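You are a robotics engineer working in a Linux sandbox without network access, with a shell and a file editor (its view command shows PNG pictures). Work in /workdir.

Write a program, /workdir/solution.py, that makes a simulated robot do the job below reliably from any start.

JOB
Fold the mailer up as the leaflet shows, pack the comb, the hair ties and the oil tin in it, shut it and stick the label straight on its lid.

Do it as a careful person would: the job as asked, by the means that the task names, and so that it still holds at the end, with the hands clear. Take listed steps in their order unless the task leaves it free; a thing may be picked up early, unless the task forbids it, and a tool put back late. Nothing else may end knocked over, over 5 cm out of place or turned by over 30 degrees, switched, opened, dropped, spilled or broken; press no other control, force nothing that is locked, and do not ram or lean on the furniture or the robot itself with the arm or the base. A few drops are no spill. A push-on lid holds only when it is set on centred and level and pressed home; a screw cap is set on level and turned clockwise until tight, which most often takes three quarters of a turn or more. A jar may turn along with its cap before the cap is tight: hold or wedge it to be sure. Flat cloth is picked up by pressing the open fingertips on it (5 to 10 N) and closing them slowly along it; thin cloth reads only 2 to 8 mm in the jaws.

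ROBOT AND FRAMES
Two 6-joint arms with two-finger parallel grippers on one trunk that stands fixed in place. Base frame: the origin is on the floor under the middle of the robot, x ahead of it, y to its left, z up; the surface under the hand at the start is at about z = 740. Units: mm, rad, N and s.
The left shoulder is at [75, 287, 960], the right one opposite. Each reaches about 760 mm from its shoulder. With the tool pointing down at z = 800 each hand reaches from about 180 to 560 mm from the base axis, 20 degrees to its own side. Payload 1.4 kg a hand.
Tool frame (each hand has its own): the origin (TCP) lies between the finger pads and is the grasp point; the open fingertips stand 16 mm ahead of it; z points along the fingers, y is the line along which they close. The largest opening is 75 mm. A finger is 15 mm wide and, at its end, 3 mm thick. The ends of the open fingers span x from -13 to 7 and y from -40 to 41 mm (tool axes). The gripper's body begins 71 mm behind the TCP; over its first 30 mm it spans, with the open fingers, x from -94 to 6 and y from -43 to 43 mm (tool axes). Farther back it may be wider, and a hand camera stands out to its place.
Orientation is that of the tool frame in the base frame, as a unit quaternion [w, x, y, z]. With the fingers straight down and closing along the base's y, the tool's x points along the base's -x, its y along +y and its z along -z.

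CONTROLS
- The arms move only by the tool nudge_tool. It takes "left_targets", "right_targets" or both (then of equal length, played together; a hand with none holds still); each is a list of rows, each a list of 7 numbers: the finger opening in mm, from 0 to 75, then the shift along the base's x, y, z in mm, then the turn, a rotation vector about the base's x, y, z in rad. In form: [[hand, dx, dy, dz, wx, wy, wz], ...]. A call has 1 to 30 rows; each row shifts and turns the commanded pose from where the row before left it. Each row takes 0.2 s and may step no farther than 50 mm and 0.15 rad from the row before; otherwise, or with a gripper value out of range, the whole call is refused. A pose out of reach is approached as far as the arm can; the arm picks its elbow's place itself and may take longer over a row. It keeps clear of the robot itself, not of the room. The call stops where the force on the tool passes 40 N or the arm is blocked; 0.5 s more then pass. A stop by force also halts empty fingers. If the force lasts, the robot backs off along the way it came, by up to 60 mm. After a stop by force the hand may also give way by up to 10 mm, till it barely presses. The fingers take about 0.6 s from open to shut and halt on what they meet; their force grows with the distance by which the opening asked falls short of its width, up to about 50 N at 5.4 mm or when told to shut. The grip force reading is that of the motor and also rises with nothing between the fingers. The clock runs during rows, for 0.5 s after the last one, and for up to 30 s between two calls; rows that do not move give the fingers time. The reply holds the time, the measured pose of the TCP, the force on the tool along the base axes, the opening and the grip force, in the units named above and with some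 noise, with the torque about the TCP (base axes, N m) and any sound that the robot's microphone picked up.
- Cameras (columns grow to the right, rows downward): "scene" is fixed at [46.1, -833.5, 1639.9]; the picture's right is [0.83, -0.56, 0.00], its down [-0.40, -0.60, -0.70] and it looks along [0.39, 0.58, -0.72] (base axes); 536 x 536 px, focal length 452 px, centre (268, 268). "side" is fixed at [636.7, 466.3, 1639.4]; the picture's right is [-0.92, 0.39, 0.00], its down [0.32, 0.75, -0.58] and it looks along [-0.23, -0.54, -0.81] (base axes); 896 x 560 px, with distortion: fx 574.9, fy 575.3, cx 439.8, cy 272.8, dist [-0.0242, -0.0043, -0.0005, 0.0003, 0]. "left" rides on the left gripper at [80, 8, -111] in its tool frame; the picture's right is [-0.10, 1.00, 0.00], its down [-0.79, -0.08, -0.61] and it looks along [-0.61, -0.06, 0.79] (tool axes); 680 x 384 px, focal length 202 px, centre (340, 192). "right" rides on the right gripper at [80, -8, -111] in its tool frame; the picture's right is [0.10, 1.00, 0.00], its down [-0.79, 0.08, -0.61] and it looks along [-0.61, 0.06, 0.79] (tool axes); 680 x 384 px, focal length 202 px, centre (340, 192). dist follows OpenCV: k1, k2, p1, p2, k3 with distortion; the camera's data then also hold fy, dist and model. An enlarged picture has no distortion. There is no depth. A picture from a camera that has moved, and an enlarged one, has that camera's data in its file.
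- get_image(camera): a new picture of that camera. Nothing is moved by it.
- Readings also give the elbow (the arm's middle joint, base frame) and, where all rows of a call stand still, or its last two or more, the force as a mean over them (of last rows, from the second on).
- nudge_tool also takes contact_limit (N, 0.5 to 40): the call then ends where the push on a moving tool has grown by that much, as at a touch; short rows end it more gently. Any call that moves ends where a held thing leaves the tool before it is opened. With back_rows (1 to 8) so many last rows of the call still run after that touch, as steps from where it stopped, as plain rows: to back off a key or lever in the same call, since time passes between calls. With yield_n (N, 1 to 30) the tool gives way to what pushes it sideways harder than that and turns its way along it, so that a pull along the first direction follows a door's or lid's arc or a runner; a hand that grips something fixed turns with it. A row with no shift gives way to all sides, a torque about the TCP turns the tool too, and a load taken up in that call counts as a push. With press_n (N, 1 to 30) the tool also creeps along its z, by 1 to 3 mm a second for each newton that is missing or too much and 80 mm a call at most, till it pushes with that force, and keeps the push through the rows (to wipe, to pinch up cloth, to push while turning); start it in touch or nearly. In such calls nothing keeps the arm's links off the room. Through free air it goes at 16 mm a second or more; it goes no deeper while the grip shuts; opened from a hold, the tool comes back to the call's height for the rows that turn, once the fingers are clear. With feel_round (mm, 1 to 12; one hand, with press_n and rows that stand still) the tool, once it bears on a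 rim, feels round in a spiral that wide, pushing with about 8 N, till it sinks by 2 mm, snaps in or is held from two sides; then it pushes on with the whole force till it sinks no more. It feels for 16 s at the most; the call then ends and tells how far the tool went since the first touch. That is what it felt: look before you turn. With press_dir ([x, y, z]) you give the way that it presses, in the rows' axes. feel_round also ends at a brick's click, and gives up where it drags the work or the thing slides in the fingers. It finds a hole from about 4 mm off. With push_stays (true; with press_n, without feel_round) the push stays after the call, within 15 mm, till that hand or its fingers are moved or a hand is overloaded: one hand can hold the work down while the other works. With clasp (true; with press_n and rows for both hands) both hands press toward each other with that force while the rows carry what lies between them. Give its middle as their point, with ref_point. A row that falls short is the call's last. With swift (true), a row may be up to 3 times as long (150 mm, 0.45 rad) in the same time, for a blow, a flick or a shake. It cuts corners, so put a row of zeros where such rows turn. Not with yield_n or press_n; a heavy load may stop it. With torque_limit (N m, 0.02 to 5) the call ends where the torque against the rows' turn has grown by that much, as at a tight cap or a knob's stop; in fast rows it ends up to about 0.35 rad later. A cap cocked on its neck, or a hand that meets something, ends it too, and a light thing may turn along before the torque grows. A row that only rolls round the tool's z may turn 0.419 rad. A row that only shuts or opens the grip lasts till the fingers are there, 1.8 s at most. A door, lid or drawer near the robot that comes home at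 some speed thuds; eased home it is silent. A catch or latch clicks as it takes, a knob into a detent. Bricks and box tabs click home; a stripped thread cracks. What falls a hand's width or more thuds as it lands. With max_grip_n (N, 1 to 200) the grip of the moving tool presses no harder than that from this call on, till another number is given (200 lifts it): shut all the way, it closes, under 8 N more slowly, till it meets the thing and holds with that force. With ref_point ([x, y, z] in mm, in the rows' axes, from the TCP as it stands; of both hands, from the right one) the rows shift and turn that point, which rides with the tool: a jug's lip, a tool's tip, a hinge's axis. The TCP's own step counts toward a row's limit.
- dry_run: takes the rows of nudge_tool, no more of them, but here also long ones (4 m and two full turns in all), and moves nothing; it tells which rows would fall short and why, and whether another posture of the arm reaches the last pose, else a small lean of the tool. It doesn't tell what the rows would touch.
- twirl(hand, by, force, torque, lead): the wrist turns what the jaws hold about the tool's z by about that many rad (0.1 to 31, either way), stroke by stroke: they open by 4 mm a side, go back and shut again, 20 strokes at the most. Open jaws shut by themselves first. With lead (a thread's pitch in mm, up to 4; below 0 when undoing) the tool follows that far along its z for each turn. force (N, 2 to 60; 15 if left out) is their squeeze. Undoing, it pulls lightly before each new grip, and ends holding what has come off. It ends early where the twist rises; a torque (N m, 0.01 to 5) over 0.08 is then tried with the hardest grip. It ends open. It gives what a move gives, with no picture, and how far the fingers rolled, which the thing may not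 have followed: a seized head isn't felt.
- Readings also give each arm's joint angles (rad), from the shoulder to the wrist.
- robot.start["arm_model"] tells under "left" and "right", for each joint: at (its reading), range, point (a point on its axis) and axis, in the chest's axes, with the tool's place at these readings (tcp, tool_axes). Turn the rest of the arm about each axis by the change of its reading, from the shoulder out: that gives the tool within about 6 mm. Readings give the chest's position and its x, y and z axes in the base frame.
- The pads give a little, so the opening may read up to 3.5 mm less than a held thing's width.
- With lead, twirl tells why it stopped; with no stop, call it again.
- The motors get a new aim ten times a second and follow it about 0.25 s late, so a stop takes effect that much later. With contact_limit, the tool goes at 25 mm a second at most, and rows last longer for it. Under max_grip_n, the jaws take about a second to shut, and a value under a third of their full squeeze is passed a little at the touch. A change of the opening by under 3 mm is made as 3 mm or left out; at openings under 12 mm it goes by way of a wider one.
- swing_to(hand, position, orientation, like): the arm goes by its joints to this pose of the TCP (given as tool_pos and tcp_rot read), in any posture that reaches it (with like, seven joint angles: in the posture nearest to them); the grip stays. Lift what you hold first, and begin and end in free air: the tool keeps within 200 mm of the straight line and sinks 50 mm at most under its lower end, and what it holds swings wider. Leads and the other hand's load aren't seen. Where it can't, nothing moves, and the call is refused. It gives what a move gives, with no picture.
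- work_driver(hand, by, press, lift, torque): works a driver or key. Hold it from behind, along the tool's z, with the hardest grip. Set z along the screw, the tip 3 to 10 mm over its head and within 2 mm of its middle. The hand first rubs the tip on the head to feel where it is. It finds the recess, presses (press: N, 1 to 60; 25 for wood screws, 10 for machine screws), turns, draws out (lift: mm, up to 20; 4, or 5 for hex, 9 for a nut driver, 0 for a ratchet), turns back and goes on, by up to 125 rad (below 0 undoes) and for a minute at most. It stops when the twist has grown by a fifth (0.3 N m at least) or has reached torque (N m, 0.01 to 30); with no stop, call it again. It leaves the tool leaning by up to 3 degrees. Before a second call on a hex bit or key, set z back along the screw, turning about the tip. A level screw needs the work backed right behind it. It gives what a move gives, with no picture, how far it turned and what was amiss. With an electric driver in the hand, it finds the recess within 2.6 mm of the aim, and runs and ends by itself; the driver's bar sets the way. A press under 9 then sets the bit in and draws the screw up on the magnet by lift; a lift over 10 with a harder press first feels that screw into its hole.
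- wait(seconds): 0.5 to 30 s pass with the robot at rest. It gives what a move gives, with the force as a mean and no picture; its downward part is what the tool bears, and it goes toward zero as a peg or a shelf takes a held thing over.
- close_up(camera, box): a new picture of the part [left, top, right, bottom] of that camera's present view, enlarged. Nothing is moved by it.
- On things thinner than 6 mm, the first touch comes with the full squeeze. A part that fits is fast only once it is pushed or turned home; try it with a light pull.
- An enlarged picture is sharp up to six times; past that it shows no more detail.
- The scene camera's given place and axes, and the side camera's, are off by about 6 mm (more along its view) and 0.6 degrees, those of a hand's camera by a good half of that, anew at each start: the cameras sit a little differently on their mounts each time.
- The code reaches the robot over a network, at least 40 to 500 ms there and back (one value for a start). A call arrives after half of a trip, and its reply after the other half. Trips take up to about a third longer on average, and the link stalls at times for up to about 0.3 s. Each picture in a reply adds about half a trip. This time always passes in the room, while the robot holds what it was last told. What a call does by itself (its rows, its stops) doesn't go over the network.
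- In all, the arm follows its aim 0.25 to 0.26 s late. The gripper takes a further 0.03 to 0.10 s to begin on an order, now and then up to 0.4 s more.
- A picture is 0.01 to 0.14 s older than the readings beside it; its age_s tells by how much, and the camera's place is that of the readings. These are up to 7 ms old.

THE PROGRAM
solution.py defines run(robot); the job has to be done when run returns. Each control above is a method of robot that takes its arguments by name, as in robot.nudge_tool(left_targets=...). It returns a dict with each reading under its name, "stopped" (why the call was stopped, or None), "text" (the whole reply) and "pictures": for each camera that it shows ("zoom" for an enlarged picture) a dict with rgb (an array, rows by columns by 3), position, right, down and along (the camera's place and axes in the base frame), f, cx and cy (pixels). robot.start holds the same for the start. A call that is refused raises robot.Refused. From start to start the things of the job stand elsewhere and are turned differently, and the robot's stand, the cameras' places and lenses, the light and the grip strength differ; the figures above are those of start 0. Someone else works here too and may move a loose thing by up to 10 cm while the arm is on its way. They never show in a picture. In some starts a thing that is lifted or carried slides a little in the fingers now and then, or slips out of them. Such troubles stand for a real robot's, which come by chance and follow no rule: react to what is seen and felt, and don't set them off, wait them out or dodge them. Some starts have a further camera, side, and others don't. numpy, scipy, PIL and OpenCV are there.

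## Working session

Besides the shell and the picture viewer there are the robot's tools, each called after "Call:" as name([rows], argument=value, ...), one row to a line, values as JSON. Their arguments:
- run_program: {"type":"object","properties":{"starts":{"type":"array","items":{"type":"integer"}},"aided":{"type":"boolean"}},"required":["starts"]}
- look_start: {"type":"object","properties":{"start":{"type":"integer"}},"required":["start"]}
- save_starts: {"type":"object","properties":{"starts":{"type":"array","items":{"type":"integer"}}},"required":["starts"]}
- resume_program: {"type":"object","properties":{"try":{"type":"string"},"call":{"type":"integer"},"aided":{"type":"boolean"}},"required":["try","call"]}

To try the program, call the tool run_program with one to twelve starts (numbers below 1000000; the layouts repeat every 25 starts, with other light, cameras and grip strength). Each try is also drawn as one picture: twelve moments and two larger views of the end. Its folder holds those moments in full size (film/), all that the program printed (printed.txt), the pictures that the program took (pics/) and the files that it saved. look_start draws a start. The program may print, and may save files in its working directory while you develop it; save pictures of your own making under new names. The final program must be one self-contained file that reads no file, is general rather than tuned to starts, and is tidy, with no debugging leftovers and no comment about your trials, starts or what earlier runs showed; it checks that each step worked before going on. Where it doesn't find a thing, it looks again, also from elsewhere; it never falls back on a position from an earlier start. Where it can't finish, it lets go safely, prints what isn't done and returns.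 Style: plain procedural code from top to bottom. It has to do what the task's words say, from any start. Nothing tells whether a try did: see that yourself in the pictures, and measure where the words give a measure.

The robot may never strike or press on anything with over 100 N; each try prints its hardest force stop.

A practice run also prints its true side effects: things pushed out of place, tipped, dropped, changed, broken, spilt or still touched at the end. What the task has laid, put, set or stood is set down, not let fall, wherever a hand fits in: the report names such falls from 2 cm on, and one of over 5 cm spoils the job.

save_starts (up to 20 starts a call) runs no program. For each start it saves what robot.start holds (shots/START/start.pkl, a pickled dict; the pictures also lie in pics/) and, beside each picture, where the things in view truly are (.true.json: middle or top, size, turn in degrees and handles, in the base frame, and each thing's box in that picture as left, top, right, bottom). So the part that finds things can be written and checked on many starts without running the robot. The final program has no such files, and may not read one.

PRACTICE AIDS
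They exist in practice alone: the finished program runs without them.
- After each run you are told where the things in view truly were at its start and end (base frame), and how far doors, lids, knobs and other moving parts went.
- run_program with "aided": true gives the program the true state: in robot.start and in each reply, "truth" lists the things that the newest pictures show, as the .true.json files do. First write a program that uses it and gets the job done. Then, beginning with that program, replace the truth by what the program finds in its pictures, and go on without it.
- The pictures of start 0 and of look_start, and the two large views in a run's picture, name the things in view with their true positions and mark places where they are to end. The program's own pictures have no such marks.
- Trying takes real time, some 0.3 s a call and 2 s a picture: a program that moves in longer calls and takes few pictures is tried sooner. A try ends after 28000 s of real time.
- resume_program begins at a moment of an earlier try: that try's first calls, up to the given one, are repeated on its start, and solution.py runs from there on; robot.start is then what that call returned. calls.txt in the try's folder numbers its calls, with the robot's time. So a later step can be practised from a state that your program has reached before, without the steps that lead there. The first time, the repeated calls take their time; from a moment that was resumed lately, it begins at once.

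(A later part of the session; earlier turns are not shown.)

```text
truly, at the start (base frame, mm): mailer middle [361.0, -56.0, 741.0], turned -88.0 degrees; comb middle [603.0, 292.0, 748.0], turned -20.0 degrees; mailer inside top [365.0, -56.0, 743.0], turned -88.0 degrees; hair ties middle [307.0, 278.0, 748.0], turned 171.0 degrees; oil tin middle [532.0, 446.0, 749.0], turned 32.0 degrees; label middle [603.0, -332.0, 815.0], turned -82.0 degrees; mailer front wall middle [270.0, -59.0, 741.0], turned to 0.0 degrees (shut 90.0, open 0.0); mailer left inner wall middle [355.0, 146.0, 741.0], turned to 0.0 degrees (shut 90.0, open 0.0); mailer left wall top middle [357.0, 110.0, 741.0], turned to 0.0 degrees (shut 90.0, open 0.0); mailer right front ear middle [275.0, -180.0, 741.0], turned to -0.0 degrees (shut 90.0, open 0.0); mailer right outer wall middle [365.0, -187.0, 741.0], turned to -0.0 degrees (shut 90.0, open 0.0); mailer left outer wall middle [358.0, 75.0, 741.0], turned to -0.0 degrees (shut 90.0, open 0.0); mailer back wall middle [453.0, -54.0, 741.0], turned to -0.0 degrees (shut 90.0, open 0.0); mailer right wall top middle [366.0, -223.0, 741.0], turned to 0.0 degrees (shut 90.0, open 0.0); mailer left front ear middle [268.0, 62.0, 741.0], turned to -0.0 degrees (shut 90.0, open 0.0); mailer right back ear middle [455.0, -175.0, 741.0], turned to 0.0 degrees (shut 90.0, open 0.0)
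truly, at the end (base frame, mm): mailer middle [382.0, -35.0, 741.0], turned -56.0 degrees; comb middle [411.0, -14.0, 751.0], turned -57.0 degrees; mailer inside top [385.0, -32.0, 743.0], turned -56.0 degrees; hair ties middle [385.0, -64.0, 751.0], turned 124.0 degrees; oil tin middle [344.0, -7.0, 752.0], turned -52.0 degrees; label middle [391.0, -53.0, 806.0], turned -56.0 degrees; mailer right front ear middle [407.0, -132.0, 773.0], turned to 89.5 degrees (shut 90.0, open 0.0); mailer right wall top middle [434.0, -114.0, 806.0], turned to 93.7 degrees (shut 90.0, open 0.0); mailer front wall middle [332.0, -68.0, 774.0], turned to 89.3 degrees (shut 90.0, open 0.0); mailer tuck flap middle [335.0, -66.0, 773.0], turned to 88.4 degrees (shut 90.0, open 0.0); mailer right lid wing middle [430.0, -105.0, 780.0], turned to 93.8 degrees (shut 90.0, open 0.0); mailer right outer wall middle [436.0, -117.0, 774.0], turned to 89.6 degrees (shut 90.0, open 0.0); mailer right inner wall middle [432.0, -111.0, 774.0], turned to 85.6 degrees (shut 90.0, open 0.0); mailer left wall top middle [329.0, 44.0, 807.0], turned to 87.2 degrees (shut 90.0, open 0.0); mailer lid middle [382.0, -34.0, 804.0], turned to 91.2 degrees (shut 90.0, open 0.0); mailer left back ear middle [355.0, 62.0, 772.0], turned to 89.5 degrees (shut 90.0, open 0.0)
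truly, parts that move: mailer front wall turns from 90 (shut) to 0 (open) degrees: 0 at the start, 0 to 148.4 on the way, 89.3 at the end; mailer left inner wall turns from 90 (shut) to 0 (open) degrees: 0 at the start, 0 to 112 on the way, 92.1 at the end; mailer left wall top turns from 90 (shut) to 0 (open) degrees: 0 at the start, 0 to 99.6 on the way, 87.2 at the end; mailer right front ear turns from 90 (shut) to 0 (open) degrees: -0 at the start, -27.8 to 149.7 on the way, 89.5 at the end; mailer right outer wall turns from 90 (shut) to 0 (open) degrees: -0 at the start, -0 to 90.4 on the way, 89.6 at the end; mailer left outer wall turns from 90 (shut) to 0 (open) degrees: -0 at the start, -0 to 90.4 on the way, 89.6 at the end; mailer back wall turns from 90 (shut) to 0 (open) degrees: -0 at the start, -0.1 to 148.2 on the way, 91.1 at the end; mailer right wall top turns from 90 (shut) to 0 (open) degrees: 0 at the start, -0.3 to 99.4 on the way, 93.7 at the end

start 216: the program ran to its end; ended at 1435 s after 854 calls; force stops 0; side effects: none; picture: runs/085_start216/film.png
truly, at the start (base frame, mm): mailer middle [338.0, -103.0, 741.0], turned -83.0 degrees; comb middle [498.0, 144.0, 748.0], turned -156.0 degrees; mailer inside top [342.0, -102.0, 743.0], turned -83.0 degrees; hair ties middle [356.0, 193.0, 748.0], turned 5.0 degrees; oil tin middle [628.0, 67.0, 749.0], turned 13.0 degrees; label middle [379.0, -437.0, 815.0], turned -67.0 degrees; mailer right wall top middle [359.0, -268.0, 741.0], turned to 0.0 degrees (shut 90.0, open 0.0); mailer right outer wall middle [354.0, -233.0, 741.0], turned to -0.0 degrees (shut 90.0, open 0.0); mailer right inner wall middle [363.0, -303.0, 741.0], turned to 0.0 degrees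 (shut 90.0, open 0.0); mailer right back ear middle [443.0, -211.0, 741.0], turned to 0.0 degrees (shut 90.0, open 0.0); mailer right front ear middle [264.0, -234.0, 741.0], turned to -0.0 degrees (shut 90.0, open 0.0); label feeder middle [419.0, -420.0, 777.0], turned -67.0 degrees; mailer back wall middle [429.0, -91.0, 741.0], turned to -0.0 degrees (shut 90.0, open 0.0); mailer right lid wing middle [532.0, -190.0, 741.0], turned to 0.0 degrees (shut 90.0, open 0.0); mailer front wall middle [247.0, -114.0, 741.0], turned to 0.0 degrees (shut 90.0, open 0.0); mailer lid middle [518.0, -80.0, 741.0], turned to -0.0 degrees (shut 90.0, open 0.0)
truly, at the end (base frame, mm): mailer middle [394.0, -47.0, 741.0], turned -57.0 degrees; comb middle [417.0, -14.0, 751.0], turned 122.0 degrees; mailer inside top [397.0, -45.0, 743.0], turned -57.0 degrees; hair ties middle [396.0, -76.0, 751.0], turned -58.0 degrees; oil tin middle [355.0, -13.0, 752.0], turned -31.0 degrees; label middle [402.0, -65.0, 806.0], turned -58.0 degrees; label feeder middle [419.0, -420.0, 777.0], turned -67.0 degrees; mailer right front ear middle [417.0, -145.0, 773.0], turned to 89.5 degrees (shut 90.0, open 0.0); mailer right wall top middle [445.0, -127.0, 806.0], turned to 94.6 degrees (shut 90.0, open 0.0); mailer front wall middle [344.0, -79.0, 774.0], turned to 89.3 degrees (shut 90.0, open 0.0); mailer tuck flap middle [346.0, -77.0, 773.0], turned to 88.4 degrees (shut 90.0, open 0.0); mailer right lid wing middle [440.0, -118.0, 780.0], turned to 94.5 degrees (shut 90.0, open 0.0); mailer right outer wall middle [447.0, -130.0, 774.0], turned to 89.6 degrees (shut 90.0, open 0.0); mailer right inner wall middle [443.0, -124.0, 774.0], turned to 84.8 degrees (shut 90.0, open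 0.0); mailer lid middle [394.0, -47.0, 804.0], turned to 91.2 degrees (shut 90.0, open 0.0); mailer left wall top middle [343.0, 33.0, 807.0], turned to 83.1 degrees (shut 90.0, open 0.0)
truly, parts that move: mailer right wall top turns from 90 (shut) to 0 (open) degrees: 0 at the start, 0 to 99.7 on the way, 94.6 at the end; mailer right outer wall turns from 90 (shut) to 0 (open) degrees: -0 at the start, -0 to 90.4 on the way, 89.6 at the end; mailer right inner wall turns from 90 (shut) to 0 (open) degrees: 0 at the start, 0 to 110.9 on the way, 84.8 at the end; mailer right back ear turns from 90 (shut) to 0 (open) degrees: 0 at the start, -27.8 to 145.5 on the way, 89.5 at the end; mailer right front ear turns from 90 (shut) to 0 (open) degrees: -0 at the start, -28 to 152.3 on the way, 89.5 at the end; mailer back wall turns from 90 (shut) to 0 (open) degrees: -0 at the start, -0 to 147.5 on the way, 91.1 at the end; mailer right lid wing turns from 90 (shut) to 0 (open) degrees: 0 at the start, 0 to 159.7 on the way, 94.5 at the end; mailer front wall turns from 90 (shut) to 0 (open) degrees: 0 at the start, 0 to 148.5 on the way, 89.3 at the end

start 217: the program ran to its end; ended at 1524 s after 864 calls; force stops 1, the hardest at 40 N; side effects: none; picture: runs/085_start217/film.png
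truly, at the start (base frame, mm): mailer middle [250.0, -3.0, 741.0], turned -86.0 degrees; comb middle [478.0, 421.0, 748.0], turned 42.0 degrees; mailer inside top [254.0, -3.0, 743.0], turned -86.0 degrees; hair ties middle [452.0, 268.0, 748.0], turned -3.0 degrees; oil tin middle [627.0, 221.0, 749.0], turned -142.0 degrees; label middle [502.0, -308.0, 815.0], turned -88.0 degrees; mailer right outer wall middle [259.0, -134.0, 741.0], turned to -0.0 degrees (shut 90.0, open 0.0); mailer right back ear middle [348.0, -118.0, 741.0], turned to 0.0 degrees (shut 90.0, open 0.0); mailer back wall middle [341.0, 3.0, 741.0], turned to -0.0 degrees (shut 90.0, open 0.0); mailer right wall top middle [261.0, -169.0, 741.0], turned to 0.0 degrees (shut 90.0, open 0.0); mailer right front ear middle [168.0, -130.0, 741.0], turned to -0.0 degrees (shut 90.0, open 0.0); mailer front wall middle [159.0, -9.0, 741.0], turned to 0.0 degrees (shut 90.0, open 0.0); mailer right inner wall middle [264.0, -205.0, 741.0], turned to 0.0 degrees (shut 90.0, open 0.0); mailer right lid wing middle [439.0, -101.0, 741.0], turned to 0.0 degrees (shut 90.0, open 0.0); mailer lid middle [431.0, 9.0, 741.0], turned to -0.0 degrees (shut 90.0, open 0.0); mailer left inner wall middle [236.0, 199.0, 741.0], turned to 0.0 degrees (shut 90.0, open 0.0)
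truly, at the end (base frame, mm): mailer middle [396.0, -27.0, 741.0], turned -55.0 degrees; comb middle [426.0, -6.0, 751.0], turned -56.0 degrees; mailer inside top [400.0, -25.0, 743.0], turned -55.0 degrees; hair ties middle [397.0, -54.0, 751.0], turned -55.0 degrees; oil tin middle [358.0, 0.0, 752.0], turned 158.0 degrees; label middle [404.0, -43.0, 806.0], turned -54.0 degrees; mailer right front ear middle [424.0, -124.0, 773.0], turned to 89.5 degrees (shut 90.0, open 0.0); mailer right wall top middle [451.0, -105.0, 807.0], turned to 89.7 degrees (shut 90.0, open 0.0); mailer front wall middle [348.0, -61.0, 774.0], turned to 89.2 degrees (shut 90.0, open 0.0); mailer tuck flap middle [350.0, -59.0, 773.0], turned to 88.5 degrees (shut 90.0, open 0.0); mailer right outer wall middle [453.0, -108.0, 774.0], turned to 89.6 degrees (shut 90.0, open 0.0); mailer right lid wing middle [446.0, -97.0, 780.0], turned to 93.5 degrees (shut 90.0, open 0.0); mailer right inner wall middle [449.0, -102.0, 775.0], turned to 89.7 degrees (shut 90.0, open 0.0); label feeder middle [545.0, -306.0, 777.0], turned -88.0 degrees; mailer left wall top middle [342.0, 51.0, 807.0], turned to 86.3 degrees (shut 90.0, open 0.0); mailer left back ear middle [368.0, 69.0, 772.0], turned to 89.5 degrees (shut 90.0, open 0.0)
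truly, parts that move: mailer right outer wall turns from 90 (shut) to 0 (open) degrees: -0 at the start, -0.1 to 90.4 on the way, 89.6 at the end; mailer right back ear turns from 90 (shut) to 0 (open) degrees: 0 at the start, -27.8 to 147.8 on the way, 89.5 at the end; mailer back wall turns from 90 (shut) to 0 (open) degrees: -0 at the start, -0.1 to 147.9 on the way, 91.2 at the end; mailer right wall top turns from 90 (shut) to 0 (open) degrees: 0 at the start, 0 to 99.3 on the way, 89.7 at the end; mailer right front ear turns from 90 (shut) to 0 (open) degrees: -0 at the start, -28.6 to 149.4 on the way, 89.5 at the end; mailer front wall turns from 90 (shut) to 0 (open) degrees: 0 at the start, 0 to 148.6 on the way, 89.2 at the end; mailer right inner wall turns from 90 (shut) to 0 (open) degrees: 0 at the start, 0 to 111.2 on the way, 89.7 at the end; mailer right lid wing turns from 90 (shut) to 0 (open) degrees: 0 at the start, 0 to 158.5 on the way, 93.5 at the end

start 218: the program ran to its end; ended at 1501 s after 868 calls; force stops 0; side effects: none; picture: runs/085_start218/film.png
truly, at the start (base frame, mm): mailer middle [262.0, -7.0, 741.0], turned -96.0 degrees; comb middle [428.0, 242.0, 748.0], turned 99.0 degrees; mailer inside top [266.0, -8.0, 743.0], turned -96.0 degrees; hair ties middle [537.0, 375.0, 748.0], turned 158.0 degrees; oil tin middle [629.0, 63.0, 749.0], turned 169.0 degrees; label middle [468.0, -241.0, 815.0], turned -98.0 degrees; mailer left inner wall middle [283.0, 194.0, 741.0], turned to 0.0 degrees (shut 90.0, open 0.0); mailer right outer wall middle [248.0, -138.0, 741.0], turned to -0.0 degrees (shut 90.0, open 0.0); mailer left wall top middle [279.0, 159.0, 741.0], turned to 0.0 degrees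 (shut 90.0, open 0.0); mailer right back ear middle [339.0, -137.0, 741.0], turned to 0.0 degrees (shut 90.0, open 0.0); mailer back wall middle [353.0, -17.0, 741.0], turned to -0.0 degrees (shut 90.0, open 0.0); mailer right wall top middle [244.0, -173.0, 741.0], turned to 0.0 degrees (shut 90.0, open 0.0); mailer left outer wall middle [275.0, 123.0, 741.0], turned to -0.0 degrees (shut 90.0, open 0.0); mailer left back ear middle [364.0, 104.0, 741.0], turned to 0.0 degrees (shut 90.0, open 0.0); mailer right front ear middle [159.0, -119.0, 741.0], turned to -0.0 degrees (shut 90.0, open 0.0); mailer front wall middle [171.0, 2.0, 741.0], turned to -0.0 degrees (shut 90.0, open 0.0)
truly, at the end (base frame, mm): mailer middle [396.0, -29.0, 741.0], turned -56.0 degrees; comb middle [426.0, -8.0, 751.0], turned 124.0 degrees; mailer inside top [400.0, -27.0, 743.0], turned -56.0 degrees; hair ties middle [398.0, -61.0, 751.0], turned 124.0 degrees; oil tin middle [358.0, -2.0, 752.0], turned 124.0 degrees; label middle [403.0, -44.0, 806.0], turned -56.0 degrees; mailer right front ear middle [422.0, -127.0, 773.0], turned to 89.5 degrees (shut 90.0, open 0.0); mailer right wall top middle [450.0, -108.0, 806.0], turned to 93.8 degrees (shut 90.0, open 0.0); label feeder middle [510.0, -247.0, 777.0], turned -98.0 degrees; mailer front wall middle [347.0, -63.0, 774.0], turned to 89.2 degrees (shut 90.0, open 0.0); mailer tuck flap middle [350.0, -61.0, 773.0], turned to 88.5 degrees (shut 90.0, open 0.0); mailer right lid wing middle [445.0, -99.0, 780.0], turned to 95.0 degrees (shut 90.0, open 0.0); mailer right outer wall middle [452.0, -111.0, 774.0], turned to 89.6 degrees (shut 90.0, open 0.0); mailer right inner wall middle [448.0, -105.0, 774.0], turned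 to 85.6 degrees (shut 90.0, open 0.0); mailer lid middle [397.0, -29.0, 804.0], turned to 91.1 degrees (shut 90.0, open 0.0); mailer left wall top middle [343.0, 49.0, 807.0], turned to 84.6 degrees (shut 90.0, open 0.0)
truly, parts that move: mailer left inner wall turns from 90 (shut) to 0 (open) degrees: 0 at the start, 0 to 106.8 on the way, 94.9 at the end; mailer right outer wall turns from 90 (shut) to 0 (open) degrees: -0 at the start, -0.1 to 90.4 on the way, 89.6 at the end; mailer left wall top turns from 90 (shut) to 0 (open) degrees: 0 at the start, 0 to 99.4 on the way, 84.6 at the end; mailer right back ear turns from 90 (shut) to 0 (open) degrees: 0 at the start, -27.8 to 147.8 on the way, 89.5 at the end; mailer back wall turns from 90 (shut) to 0 (open) degrees: -0 at the start, -0.1 to 148 on the way, 91.2 at the end; mailer right wall top turns from 90 (shut) to 0 (open) degrees: 0 at the start, -0.4 to 99.3 on the way, 93.8 at the end; mailer left outer wall turns from 90 (shut) to 0 (open) degrees: -0 at the start, -0 to 90.4 on the way, 89.6 at the end; mailer left back ear turns from 90 (shut) to 0 (open) degrees: 0 at the start, -27.8 to 147.5 on the way, 89.5 at the end

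start 219: the program ran to its end; ended at 1449 s after 820 calls; force stops 0; side effects: none; picture: runs/085_start219/film.png
truly, at the start (base frame, mm): mailer middle [327.0, -105.0, 741.0], turned -90.0 degrees; comb middle [544.0, 324.0, 748.0], turned -63.0 degrees; mailer inside top [331.0, -105.0, 743.0], turned -90.0 degrees; hair ties middle [359.0, 296.0, 748.0], turned 179.0 degrees; oil tin middle [495.0, 170.0, 749.0], turned -13.0 degrees; label middle [491.0, -329.0, 815.0], turned -103.0 degrees; mailer front wall middle [236.0, -106.0, 741.0], turned to 0.0 degrees (shut 90.0, open 0.0); mailer right outer wall middle [328.0, -236.0, 741.0], turned to -0.0 degrees (shut 90.0, open 0.0); mailer back wall middle [419.0, -105.0, 741.0], turned to -0.0 degrees (shut 90.0, open 0.0); mailer right front ear middle [238.0, -227.0, 741.0], turned to -0.0 degrees (shut 90.0, open 0.0); mailer right wall top middle [328.0, -272.0, 741.0], turned to 0.0 degrees (shut 90.0, open 0.0); mailer right back ear middle [418.0, -226.0, 741.0], turned to 0.0 degrees (shut 90.0, open 0.0); mailer left outer wall middle [327.0, 26.0, 741.0], turned to -0.0 degrees (shut 90.0, open 0.0); mailer left front ear middle [237.0, 15.0, 741.0], turned to -0.0 degrees (shut 90.0, open 0.0); mailer right inner wall middle [328.0, -307.0, 741.0], turned to 0.0 degrees (shut 90.0, open 0.0); mailer left back ear middle [417.0, 16.0, 741.0], turned to 0.0 degrees (shut 90.0, open 0.0)
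truly, at the end (base frame, mm): mailer middle [392.0, -38.0, 741.0], turned -56.0 degrees; comb middle [407.0, -5.0, 751.0], turned -50.0 degrees; mailer inside top [396.0, -36.0, 743.0], turned -56.0 degrees; hair ties middle [394.0, -71.0, 751.0], turned 124.0 degrees; oil tin middle [348.0, -7.0, 760.0], turned -68.0 degrees; label middle [401.0, -55.0, 806.0], turned -56.0 degrees; mailer right front ear middle [418.0, -135.0, 773.0], turned to 89.5 degrees (shut 90.0, open 0.0); mailer right wall top middle [445.0, -117.0, 806.0], turned to 94.0 degrees (shut 90.0, open 0.0); mailer front wall middle [343.0, -71.0, 774.0], turned to 89.3 degrees (shut 90.0, open 0.0); mailer tuck flap middle [346.0, -69.0, 773.0], turned to 88.4 degrees (shut 90.0, open 0.0); mailer right lid wing middle [440.0, -108.0, 780.0], turned to 95.3 degrees (shut 90.0, open 0.0); mailer right outer wall middle [447.0, -120.0, 774.0], turned to 89.6 degrees (shut 90.0, open 0.0); mailer right inner wall middle [443.0, -114.0, 774.0], turned to 85.4 degrees (shut 90.0, open 0.0); label feeder middle [533.0, -339.0, 777.0], turned -103.0 degrees; mailer left wall top middle [339.0, 41.0, 807.0], turned to 86.8 degrees (shut 90.0, open 0.0); mailer lid middle [393.0, -38.0, 804.0], turned to 91.2 degrees (shut 90.0, open 0.0)
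truly, parts that move: mailer front wall turns from 90 (shut) to 0 (open) degrees: 0 at the start, 0 to 148.6 on the way, 89.3 at the end; mailer right outer wall turns from 90 (shut) to 0 (open) degrees: -0 at the start, -0 to 90.4 on the way, 89.6 at the end; mailer back wall turns from 90 (shut) to 0 (open) degrees: -0 at the start, -0 to 145.9 on the way, 91.1 at the end; mailer right front ear turns from 90 (shut) to 0 (open) degrees: -0 at the start, -28.6 to 153.2 on the way, 89.5 at the end; mailer right wall top turns from 90 (shut) to 0 (open) degrees: 0 at the start, -0.3 to 98.3 on the way, 94 at the end; mailer right back ear turns from 90 (shut) to 0 (open) degrees: 0 at the start, -22.6 to 148.4 on the way, 89.5 at the end; mailer left outer wall turns from 90 (shut) to 0 (open) degrees: -0 at the start, -0 to 90.4 on the way, 89.6 at the end; mailer left front ear turns from 90 (shut) to 0 (open) degrees: -0 at the start, -28.6 to 151.7 on the way, 89.5 at the end

start 220: the program ran to its end; ended at 1488 s after 879 calls; force stops 1, the hardest at 40 N; side effects: none; picture: runs/085_start220/film.png
truly, at the start (base frame, mm): mailer middle [285.0, -35.0, 741.0], turned -71.0 degrees; comb middle [654.0, 158.0, 748.0], turned 17.0 degrees; mailer inside top [288.0, -34.0, 743.0], turned -71.0 degrees; hair ties middle [397.0, 272.0, 748.0], turned -109.0 degrees; oil tin middle [494.0, 217.0, 749.0], turned 150.0 degrees; label middle [554.0, -376.0, 815.0], turned -77.0 degrees; mailer right outer wall middle [328.0, -159.0, 741.0], turned to -0.0 degrees (shut 90.0, open 0.0); mailer right wall top middle [340.0, -193.0, 741.0], turned to 0.0 degrees (shut 90.0, open 0.0); mailer right front ear middle [240.0, -180.0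, 741.0], turned to -0.0 degrees (shut 90.0, open 0.0); mailer right inner wall middle [352.0, -226.0, 741.0], turned to 0.0 degrees (shut 90.0, open 0.0); mailer right back ear middle [410.0, -120.0, 741.0], turned to 0.0 degrees (shut 90.0, open 0.0); mailer front wall middle [199.0, -66.0, 741.0], turned to 0.0 degrees (shut 90.0, open 0.0); mailer back wall middle [371.0, -5.0, 741.0], turned to -0.0 degrees (shut 90.0, open 0.0); mailer left back ear middle [329.0, 109.0, 741.0], turned to 0.0 degrees (shut 90.0, open 0.0); mailer left wall top middle [229.0, 122.0, 741.0], turned to 0.0 degrees (shut 90.0, open 0.0); mailer left inner wall middle [217.0, 155.0, 741.0], turned to 0.0 degrees (shut 90.0, open 0.0)
truly, at the end (base frame, mm): mailer middle [401.0, -31.0, 741.0], turned -56.0 degrees; comb middle [431.0, -9.0, 751.0], turned -56.0 degrees; mailer inside top [404.0, -28.0, 743.0], turned -56.0 degrees; hair ties middle [404.0, -62.0, 751.0], turned 124.0 degrees; oil tin middle [363.0, -1.0, 752.0], turned 93.0 degrees; label middle [410.0, -51.0, 806.0], turned -57.0 degrees; mailer right front ear middle [427.0, -128.0, 773.0], turned to 89.5 degrees (shut 90.0, open 0.0); mailer right wall top middle [455.0, -109.0, 806.0], turned to 94.5 degrees (shut 90.0, open 0.0); mailer front wall middle [352.0, -64.0, 774.0], turned to 89.2 degrees (shut 90.0, open 0.0); mailer tuck flap middle [354.0, -63.0, 773.0], turned to 88.5 degrees (shut 90.0, open 0.0); mailer right outer wall middle [457.0, -112.0, 774.0], turned to 89.6 degrees (shut 90.0, open 0.0); mailer right lid wing middle [450.0, -101.0, 780.0], turned to 94.0 degrees (shut 90.0, open 0.0); mailer right inner wall middle [452.0, -106.0, 774.0], turned to 84.9 degrees (shut 90.0, open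 0.0); mailer left wall top middle [347.0, 48.0, 806.0], turned to 90.7 degrees (shut 90.0, open 0.0); mailer lid middle [401.0, -31.0, 804.0], turned to 91.1 degrees (shut 90.0, open 0.0); mailer left back ear middle [374.0, 66.0, 772.0], turned to 89.5 degrees (shut 90.0, open 0.0)
truly, parts that move: mailer right outer wall turns from 90 (shut) to 0 (open) degrees: -0 at the start, -0 to 90.4 on the way, 89.6 at the end; mailer right wall top turns from 90 (shut) to 0 (open) degrees: 0 at the start, -0.5 to 99.5 on the way, 94.5 at the end; mailer right front ear turns from 90 (shut) to 0 (open) degrees: -0 at the start, -33.1 to 155.7 on the way, 89.5 at the end; mailer right inner wall turns from 90 (shut) to 0 (open) degrees: 0 at the start, -0.1 to 110 on the way, 84.9 at the end; mailer right back ear turns from 90 (shut) to 0 (open) degrees: 0 at the start, -29.4 to 146.6 on the way, 89.5 at the end; mailer front wall turns from 90 (shut) to 0 (open) degrees: 0 at the start, 0 to 149.6 on the way, 89.2 at the end; mailer back wall turns from 90 (shut) to 0 (open) degrees: -0 at the start, -0.1 to 148.5 on the way, 91.2 at the end; mailer left back ear turns from 90 (shut) to 0 (open) degrees: 0 at the start, -29.4 to 143.5 on the way, 89.5 at the end

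start 221: the program ran to its end; ended at 1427 s after 892 calls; force stops 12, the hardest at 40 N; side effects: none; picture: runs/085_start221/film.png
truly, at the start (base frame, mm): mailer middle [316.0, -50.0, 741.0], turned -116.0 degrees; comb middle [577.0, 112.0, 748.0], turned -125.0 degrees; mailer inside top [319.0, -51.0, 743.0], turned -116.0 degrees; hair ties middle [326.0, 265.0, 748.0], turned -70.0 degrees; oil tin middle [526.0, 315.0, 749.0], turned -68.0 degrees; label middle [344.0, -419.0, 815.0], turned -76.0 degrees; mailer right outer wall middle [258.0, -167.0, 741.0], turned to -0.0 degrees (shut 90.0, open 0.0); mailer right back ear middle [344.0, -198.0, 741.0], turned to 0.0 degrees (shut 90.0, open 0.0); mailer back wall middle [398.0, -90.0, 741.0], turned to -0.0 degrees (shut 90.0, open 0.0); mailer right wall top middle [243.0, -200.0, 741.0], turned to 0.0 degrees (shut 90.0, open 0.0); mailer right front ear middle [182.0, -119.0, 741.0], turned to -0.0 degrees (shut 90.0, open 0.0); mailer front wall middle [234.0, -10.0, 741.0], turned to 0.0 degrees (shut 90.0, open 0.0); mailer right inner wall middle [227.0, -231.0, 741.0], turned to 0.0 degrees (shut 90.0, open 0.0); mailer right lid wing middle [430.0, -229.0, 741.0], turned to 0.0 degrees (shut 90.0, open 0.0); mailer lid middle [479.0, -129.0, 741.0], turned to -0.0 degrees (shut 90.0, open 0.0); mailer left front ear middle [288.0, 99.0, 741.0], turned to -0.0 degrees (shut 90.0, open 0.0)
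truly, at the end (base frame, mm): mailer middle [378.0, 57.0, 742.0], turned -49.0 degrees; comb middle [548.0, 473.0, 748.0], turned -168.0 degrees; mailer inside top [381.0, 59.0, 743.0], turned -49.0 degrees; hair ties middle [321.0, 462.0, 748.0], turned 36.0 degrees; oil tin middle [424.0, 467.0, 749.0], turned -58.0 degrees; label middle [344.0, -419.0, 815.0], turned -76.0 degrees; mailer front wall middle [310.0, -4.0, 742.0], turned to 0.0 degrees (shut 90.0, open 0.0); mailer left front ear middle [230.0, 88.0, 742.0], turned to 0.4 degrees (shut 90.0, open 0.0); mailer right front ear middle [391.0, -94.0, 742.0], turned to 0.2 degrees (shut 90.0, open 0.0); mailer left outer wall middle [291.0, 155.0, 742.0], turned to 0.4 degrees (shut 90.0, open 0.0); mailer right outer wall middle [465.0, -42.0, 742.0], turned to 0.1 degrees (shut 90.0, open 0.0); mailer back wall middle [447.0, 117.0, 742.0], turned to -0.0 degrees (shut 90.0, open 0.0); mailer left wall top middle [267.0, 182.0, 742.0], turned to -0.0 degrees (shut 90.0, open 0.0); mailer right wall top middle [489.0, -68.0, 742.0], turned to -0.1 degrees (shut 90.0, open 0.0); mailer left back ear middle [365.0, 207.0, 742.0], turned to 0.2 degrees (shut 90.0, open 0.0); mailer right back ear middle [526.0, 26.0, 742.0], turned to 0.3 degrees (shut 90.0, open 0.0)
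truly, parts that move: mailer right outer wall turns from 90 (shut) to 0 (open) degrees: -0 at the start, -0 to 0.6 on the way, 0.1 at the end; mailer right back ear turns from 90 (shut) to 0 (open) degrees: 0 at the start, 0 to 0.3 on the way, 0.3 at the end; mailer back wall turns from 90 (shut) to 0 (open) degrees: -0 at the start, -0.1 to -0 on the way, -0 at the end; mailer right wall top turns from 90 (shut) to 0 (open) degrees: 0 at the start, -0.2 to 0.1 on the way, -0.1 at the end; mailer right front ear turns from 90 (shut) to 0 (open) degrees: -0 at the start, -0 to 0.4 on the way, 0.2 at the end; mailer front wall turns from 90 (shut) to 0 (open) degrees: 0 at the start, 0 to 3.7 on the way, 0 at the end; mailer right inner wall turns from 90 (shut) to 0 (open) degrees: 0 at the start, -0.2 to 0 on the way, -0.1 at the end; mailer right lid wing turns from 90 (shut) to 0 (open) degrees: 0 at the start, 0 to 0.1 on the way, 0.1 at the end

start 224: the program ran to its end; ended at 968 s after 653 calls; force stops 1, the hardest at 40 N; side effects: none; picture: runs/085_start224/film.png
truly, at the start (base frame, mm): mailer middle [494.0, 80.0, 741.0], turned 149.0 degrees; comb middle [629.0, 298.0, 748.0], turned 102.0 degrees; mailer inside top [492.0, 77.0, 743.0], turned 149.0 degrees; hair ties middle [371.0, 415.0, 748.0], turned 171.0 degrees; oil tin middle [713.0, 153.0, 749.0], turned -74.0 degrees; label middle [554.0, -303.0, 815.0], turned -91.0 degrees; mailer right lid wing middle [306.0, -20.0, 741.0], turned to 0.0 degrees (shut 90.0, open 0.0); mailer right front ear middle [436.0, 220.0, 741.0], turned to -0.0 degrees (shut 90.0, open 0.0); mailer right back ear middle [344.0, 64.0, 741.0], turned to 0.0 degrees (shut 90.0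, open 0.0); mailer lid middle [402.0, -76.0, 741.0], turned to -0.0 degrees (shut 90.0, open 0.0); mailer right inner wall middle [320.0, 183.0, 741.0], turned to 0.0 degrees (shut 90.0, open 0.0); mailer tuck flap middle [358.0, -150.0, 741.0], turned to -0.0 degrees (shut 90.0, open 0.0); mailer right wall top middle [350.0, 165.0, 741.0], turned to 0.0 degrees (shut 90.0, open 0.0); mailer right outer wall middle [381.0, 147.0, 741.0], turned to -0.0 degrees (shut 90.0, open 0.0); mailer back wall middle [448.0, 2.0, 741.0], turned to -0.0 degrees (shut 90.0, open 0.0); mailer front wall middle [541.0, 159.0, 741.0], turned to 0.0 degrees (shut 90.0, open 0.0)
truly, at the end (base frame, mm): mailer middle [373.0, 32.0, 741.0], turned -44.0 degrees; comb middle [578.0, 443.0, 748.0], turned -171.0 degrees; mailer inside top [376.0, 35.0, 743.0], turned -44.0 degrees; hair ties middle [371.0, 415.0, 748.0], turned 171.0 degrees; oil tin middle [463.0, 445.0, 749.0], turned -55.0 degrees; label middle [554.0, -303.0, 815.0], turned -91.0 degrees; mailer right front ear middle [419.0, -58.0, 773.0], turned to 89.5 degrees (shut 90.0, open 0.0); mailer right wall top middle [442.0, -34.0, 807.0], turned to 84.1 degrees (shut 90.0, open 0.0); mailer front wall middle [332.0, -11.0, 774.0], turned to 89.0 degrees (shut 90.0, open 0.0); mailer right outer wall middle [444.0, -36.0, 774.0], turned to 89.6 degrees (shut 90.0, open 0.0); mailer right inner wall middle [439.0, -31.0, 775.0], turned to 95.2 degrees (shut 90.0, open 0.0); label feeder middle [597.0, -303.0, 777.0], turned -91.0 degrees; mailer left lid wing middle [333.0, 152.0, 865.0], turned to 3.0 degrees (shut 90.0, open 0.0); mailer right lid wing middle [495.0, -1.0, 864.0], turned to 0.9 degrees (shut 90.0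, open 0.0); mailer lid middle [415.0, 76.0, 864.0], turned to -0.8 degrees (shut 90.0, open 0.0); mailer right back ear middle [465.0, -10.0, 773.0], turned to 89.5 degrees (shut 90.0, open 0.0)
truly, parts that move: mailer right lid wing turns from 90 (shut) to 0 (open) degrees: 0 at the start, 0 to 1.2 on the way, 0.9 at the end; mailer right front ear turns from 90 (shut) to 0 (open) degrees: -0 at the start, -28.9 to 151.2 on the way, 89.5 at the end; mailer right back ear turns from 90 (shut) to 0 (open) degrees: 0 at the start, -27.9 to 146.9 on the way, 89.5 at the end; mailer lid turns from 90 (shut) to 0 (open) degrees: -0 at the start, -4.6 to 6.7 on the way, -0.8 at the end; mailer right inner wall turns from 90 (shut) to 0 (open) degrees: 0 at the start, 0 to 109.9 on the way, 95.2 at the end; mailer tuck flap turns from 90 (shut) to 0 (open) degrees: -0 at the start, -0 to 0.1 on the way, 0 at the end; mailer right wall top turns from 90 (shut) to 0 (open) degrees: 0 at the start, -0.3 to 99.7 on the way, 84.1 at the end; mailer right outer wall turns from 90 (shut) to 0 (open) degrees: -0 at the start, -0 to 90.4 on the way, 89.6 at the end

start 226: the program ran to its end; ended at 1517 s after 892 calls; force stops 1, the hardest at 40 N; side effects: none; picture: runs/085_start226/film.png
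truly, at the start (base frame, mm): mailer middle [413.0, -140.0, 741.0], turned -100.0 degrees; comb middle [575.0, 231.0, 748.0], turned 58.0 degrees; mailer inside top [417.0, -141.0, 743.0], turned -100.0 degrees; hair ties middle [382.0, 171.0, 748.0], turned -10.0 degrees; oil tin middle [404.0, 289.0, 749.0], turned 98.0 degrees; label middle [590.0, -444.0, 815.0], turned -73.0 degrees; mailer front wall middle [323.0, -124.0, 741.0], turned to 0.0 degrees (shut 90.0, open 0.0); mailer right front ear middle [303.0, -243.0, 741.0], turned to -0.0 degrees (shut 90.0, open 0.0); mailer right outer wall middle [389.0, -269.0, 741.0], turned to -0.0 degrees (shut 90.0, open 0.0); mailer left front ear middle [346.0, -5.0, 741.0], turned to -0.0 degrees (shut 90.0, open 0.0); mailer right wall top middle [383.0, -304.0, 741.0], turned to 0.0 degrees (shut 90.0, open 0.0); mailer left outer wall middle [437.0, -11.0, 741.0], turned to -0.0 degrees (shut 90.0, open 0.0); mailer right inner wall middle [377.0, -339.0, 741.0], turned to 0.0 degrees (shut 90.0, open 0.0); mailer back wall middle [503.0, -157.0, 741.0], turned to -0.0 degrees (shut 90.0, open 0.0); mailer right back ear middle [480.0, -276.0, 741.0], turned to 0.0 degrees (shut 90.0, open 0.0); mailer left wall top middle [443.0, 24.0, 741.0], turned to 0.0 degrees (shut 90.0, open 0.0)
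truly, at the end (base frame, mm): mailer middle [427.0, -27.0, 741.0], turned -65.0 degrees; comb middle [454.0, -2.0, 751.0], turned -66.0 degrees; mailer inside top [431.0, -25.0, 743.0], turned -65.0 degrees; hair ties middle [421.0, -52.0, 751.0], turned -65.0 degrees; oil tin middle [392.0, 9.0, 752.0], turned 21.0 degrees; label middle [435.0, -47.0, 806.0], turned -62.0 degrees; mailer right front ear middle [438.0, -127.0, 773.0], turned to 89.5 degrees (shut 90.0, open 0.0); mailer right wall top middle [468.0, -113.0, 806.0], turned to 93.5 degrees (shut 90.0, open 0.0); mailer left wall top middle [386.0, 59.0, 806.0], turned to 91.7 degrees (shut 90.0, open 0.0); mailer right outer wall middle [469.0, -116.0, 774.0], turned to 89.6 degrees (shut 90.0, open 0.0); mailer front wall middle [373.0, -53.0, 774.0], turned to 89.3 degrees (shut 90.0, open 0.0); mailer right lid wing middle [464.0, -104.0, 780.0], turned to 95.2 degrees (shut 90.0, open 0.0); mailer right inner wall middle [466.0, -110.0, 774.0], turned to 85.9 degrees (shut 90.0, open 0.0); mailer tuck flap middle [376.0, -51.0, 773.0], turned to 88.4 degrees (shut 90.0, open 0.0); mailer left outer wall middle [385.0, 62.0, 774.0], turned to 89.6 degrees (shut 90.0, open 0.0); mailer left back ear middle [415.0, 72.0, 772.0], turned to 89.5 degrees (shut 90.0, open 0.0)
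truly, parts that move: mailer front wall turns from 90 (shut) to 0 (open) degrees: 0 at the start, 0 to 148.8 on the way, 89.3 at the end; mailer right front ear turns from 90 (shut) to 0 (open) degrees: -0 at the start, -29.6 to 152.4 on the way, 89.5 at the end; mailer right outer wall turns from 90 (shut) to 0 (open) degrees: -0 at the start, -0 to 90.4 on the way, 89.6 at the end; mailer left front ear turns from 90 (shut) to 0 (open) degrees: -0 at the start, -29.6 to 153.8 on the way, 89.5 at the end; mailer right wall top turns from 90 (shut) to 0 (open) degrees: 0 at the start, -0.2 to 99.7 on the way, 93.5 at the end; mailer left outer wall turns from 90 (shut) to 0 (open) degrees: -0 at the start, -0 to 90.4 on the way, 89.6 at the end; mailer right inner wall turns from 90 (shut) to 0 (open) degrees: 0 at the start, 0 to 109.7 on the way, 85.9 at the end; mailer back wall turns from 90 (shut) to 0 (open) degrees: -0 at the start, -0.1 to 147.9 on the way, 91.1 at the end
```

```bash
cd /workdir; python3 tools/log.py 085 | cut -c1-900
```

```text
== 085_start210
|0/0 finding th |66/77 putting go |119/149 front wall {166/198 STOPPED stopped in row 3 (left hand): the force on t} {192/239 STOPPED stopped in row 2 (left hand): the force on t} |244/341 back wall |325/471 right ears |368/568 right side {394 s0.64 err 0,-3,0} |423/647 left ears |466/738 left side {482 s0.61 err 0,0,0} {492 s0.59 err 0,0,0} {496 s0.62 err 0,0,0} {508 s0.52 err 1,0,0} {525 s0.64 err 0,0,0} |525/813 packing {567/877 IN comb [ -10 35 -178] 751.0 0} {589/914 IN hair ties [ 23 -17 -1] 751.0 0} {612/952 IN oil tin [-46 -19 53] 752.0 0} |612/952 wings {618 s0.62 err -1,-1,0} {630 s0.64 err 0,0,0} {646 s0.60 err 1,0,1} {650 s0.61 err 0,1,1} {654 s0.58 err 1,0,1} {658 s0.60 err 0,1,1} {662 s0.59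 err 1,0,1} {666 s0.60 err 0,1,1} {670 s0.59 err 1,0,1} {674 s0.60 err 0,1,1} {674/999 FAILED the wings the mailer is not to be seen ['fold_wings', 'bend', 'look', 'insist']}
== 085_start212
|0/0 finding th |68/80 putting go |138/177 front wall {188/235 STOPPED stopped in row 3 (left hand): the force on t} |266/375 back wall |347/505 right ears |391/605 right side |442/682 left ears |486/776 left side |533/849 packing {576/912 IN comb [ 1 36 -2] 751.0 0} {599/950 IN hair ties [ 23 -18 0] 751.0 0} {621/987 IN oil tin [-48 -17 45] 752.0 0} |621/987 wings |709/1160 shutting l {777 s0.64 err -1,-1,-1} {807/1329 TEXT ["left hand out of reach, approached as far as} {808/1330 TEXT ["left hand out of reach, approached as far as} {809/1330 TEXT ["left hand out of reach, approached as far as} |831/1383 label {915/1490 LABEL end [15 -4 1] 2 [804.0, 808.0] bw=91 fw=89 ll} |916/1496 end
== 085_start214
|0/0 finding th |69/87 putting go |122/158 front wall |296/427 back wall |377/556 right ears |421/655 right side |476/741 left ears |519/832 left side |566/906 packing {594/946 STOPPED stopped in row 8 (left hand): the held thing} {618 s0.07 err -1,-36,0} {622 s0.24 err -1,57,0} {632/1005 IN comb [ -4 -21 180] 748.0 0} {647 s0.13 err 0,-40,1} {651 s0.13 err -7,46,8} {657/1043 IN hair ties [ 27 -76 178] 748.0 0} {671 s0.11 err -1,-41,0} {675 s0.23 err -1,56,1} {681/1080 IN oil tin [-42 -76 -26] 749.0 0} |681/1080 wings {687 s0.13 err -1,-40,0} {691 s0.12 err -13,20,-27} {700 s0.08 err 3,-23,4} {704 s0.13 err -9,19,-25} {709 s0.09 err 0,-23,0} {713 s0.22 err 0,68,0} {718 s0.10 err -6,-32,-8} {722 s0.11 err -12,19,-34} {727 s0.09 err -1,-24,0} {731 s0.20 err 0,67,0} {731/1118 FAILED the wings the mailer is not to be seen ['fold_wings', 'bring', 'take_wall', 'look', 'insist']}
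== 085_start215
|0/0 finding th |69/98 putting go |124/178 front wall {176/257 STOPPED stopped in row 27 (left hand): the force on } |250/400 back wall |330/543 right ears |373/649 right side |453/787 left ears |497/889 left side |545/973 packing {586/1044 IN comb [-2 37 0] 751.0 0} {609/1087 IN hair ties [ 25 -13 180] 751.0 0} {632/1131 IN oil tin [-44 -15 4] 752.0 0} |632/1131 wings |710/1298 shutting l |775/1443 label {856/1557 LABEL end [20 -3 0] 2 [804.0, 808.0] fw=89 lid=91 r} |856/1557 end
== 085_start216
|0/0 finding th |67/84 putting go |118/156 front wall |268/396 back wall |349/526 right ears |392/626 right side |445/708 left ears |488/799 left side |535/874 packing {581/943 IN comb [ -15 34 -177] 751.0 0} {603/981 IN hair ties [ 25 -15 -1] 751.0 0} {625/1019 IN oil tin [-48 -15 27] 752.0 0} |625/1019 wings |704/1176 shutting l {753/1271 STOPPED stopped in row 9 (left hand): the held thin} |769/1310 label {853/1429 LABEL end [19 -3 -1] 2 [804.0, 808.0] bw=91 fw=89 l} |854/1435 end
== 085_start217
|0/0 finding th |69/93 putting go |137/191 front wall {186/255 STOPPED stopped in row 3 (left hand): the force on t} |283/432 back wall |363/569 right ears |407/678 right side |462/770 left ears |505/866 left side |554/948 packing {597/1018 IN comb [-1 37 0] 751.0 0} {619/1059 IN hair ties [ 21 -15 0] 751.0 0} {640/1099 IN oil tin [ -43 -16 -146] 752.0 0} |640/1099 wings |718/1261 shutting l |781/1397 label {863/1517 LABEL end [18 -3 1] 2 [804.0, 808.0] bw=91 fw=89 ll} |864/1524 end
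== 085_start218
|0/0 finding th |69/94 putting go |125/176 front wall |266/408 back wall {295/456 STOPPED stopped in row 9 (right hand): the arm was b} |350/550 right ears |393/653 right side |448/747 left ears |491/844 left side |538/922 packing {583/993 IN comb [ -1 37 180] 751.0 0} {605/1034 IN hair ties [ 26 -16 180] 751.0 0} {626/1073 IN oil tin [-44 -17 180] 752.0 0} |626/1073 wings |704/1234 shutting l |767/1369 label {868/1498 LABEL end [16 -3 0] 2 [804.0, 808.0] fw=89 lwt=85 l} |868/1498 end
== 085_start219
|0/0 finding th |67/91 putting go |122/170 front wall |247/382 back wall |328/519 right ears |371/623 right side |422/707 left ears |465/801 left side |512/880 packing {559/952 IN comb [-20 29 7] 751.0 0} {583/994 IN hair ties [ 28 -17 -179] 751.0 0} {605/1034 IN oil tin [-49 -19 -10] 760.0 18} |605/1034 wings |683/1194 shutting l |746/1329 label {819/1442 LABEL end [19 -2 0] 2 [804.0, 808.0] bw=91 fw=89 ll} |820/1449 end
== 085_start220
|0/0 finding th |69/91 putting go |123/169 front wall {223/278 STOPPED stopped in row 2 (left hand): the force on t} |298/423 back wall |379/558 right ears |423/662 right side |475/747 left ears |518/841 left side |567/923 packing {609/991 IN comb [-1 35 -2] 751.0 0} {633/1034 IN hair ties [ 27 -15 180] 751.0 0} {655/1074 IN oil tin [-46 -15 148] 752.0 0} |655/1074 wings |733/1232 shutting l |796/1365 label {878/1481 LABEL end [22 -4 -1] 2 [804.0, 808.0] bw=91 fw=89 l} |879/1488 end
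== 085_start221
|0/0 finding th |69/100 putting go |135/203 front wall {152 s0.07 err 17,10,19} {294/438 STOPPED stopped in row 3 (left hand): the force on t} {322/486 STOPPED stopped in row 1 (left hand): the force on t} {434/663 STOPPED stopped in row 3 (left hand): the force on t} {485/752 STOPPED stopped in row 1 (left hand): the force on t} {529/820 STOPPED stopped in row 1 (left hand): the force on t} {530/822 STOPPED stopped in row 6 (left hand): the force on t} {554/860 STOPPED stopped in row 3 (left hand): the force on t} {624/978 STOPPED stopped in row 1 (left hand): the force on t} {854/1352 STOPPED stopped in row 3 (left hand): the force on } {858/1365 STOPPED stopped in row 12 (left hand): the force on} {879/1398 STOPPED stopped in row 3 (left hand): the force on } {882/1403 STOPPED stopped in row 1 (left hand): the force on } {892/1426 FAILED the front wall the front wall will not stand ['
== 085_start224
|0/0 finding th |79/100 putting go |152/192 front wall {156 s0.05 err -41,-32,-11} {173 s0.13 err 25,8,7} {268/330 STOPPED stopped in row 2 (left hand): the force on t} |324/437 back wall |405/568 right ears |449/669 right side |503/755 left ears |546/848 left side |593/924 packing {653/962 FAILED packing the comb will not stay in the hand ['pack', 'take_up']}
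== 085_start226
|0/0 finding th |63/77 putting go |116/149 front wall {190/251 STOPPED stopped in row 1 (left hand): the force on t} |244/355 back wall |325/489 right ears |369/591 right side |423/680 left ears |466/772 left side |513/849 packing {562/921 IN comb [-11 35 3] 751.0 0} {587/963 IN hair ties [ 19 -15 -1] 751.0 0} {610/1004 IN oil tin [-46 -16 87] 752.0 0} |610/1004 wings |688/1157 shutting l {738/1262 STOPPED stopped in row 7 (left hand): the held thin} |802/1389 label {891/1510 LABEL end [22 -1 3] 2 [804.0, 808.0] bw=91 fw=89 ll} |892/1517 end
```

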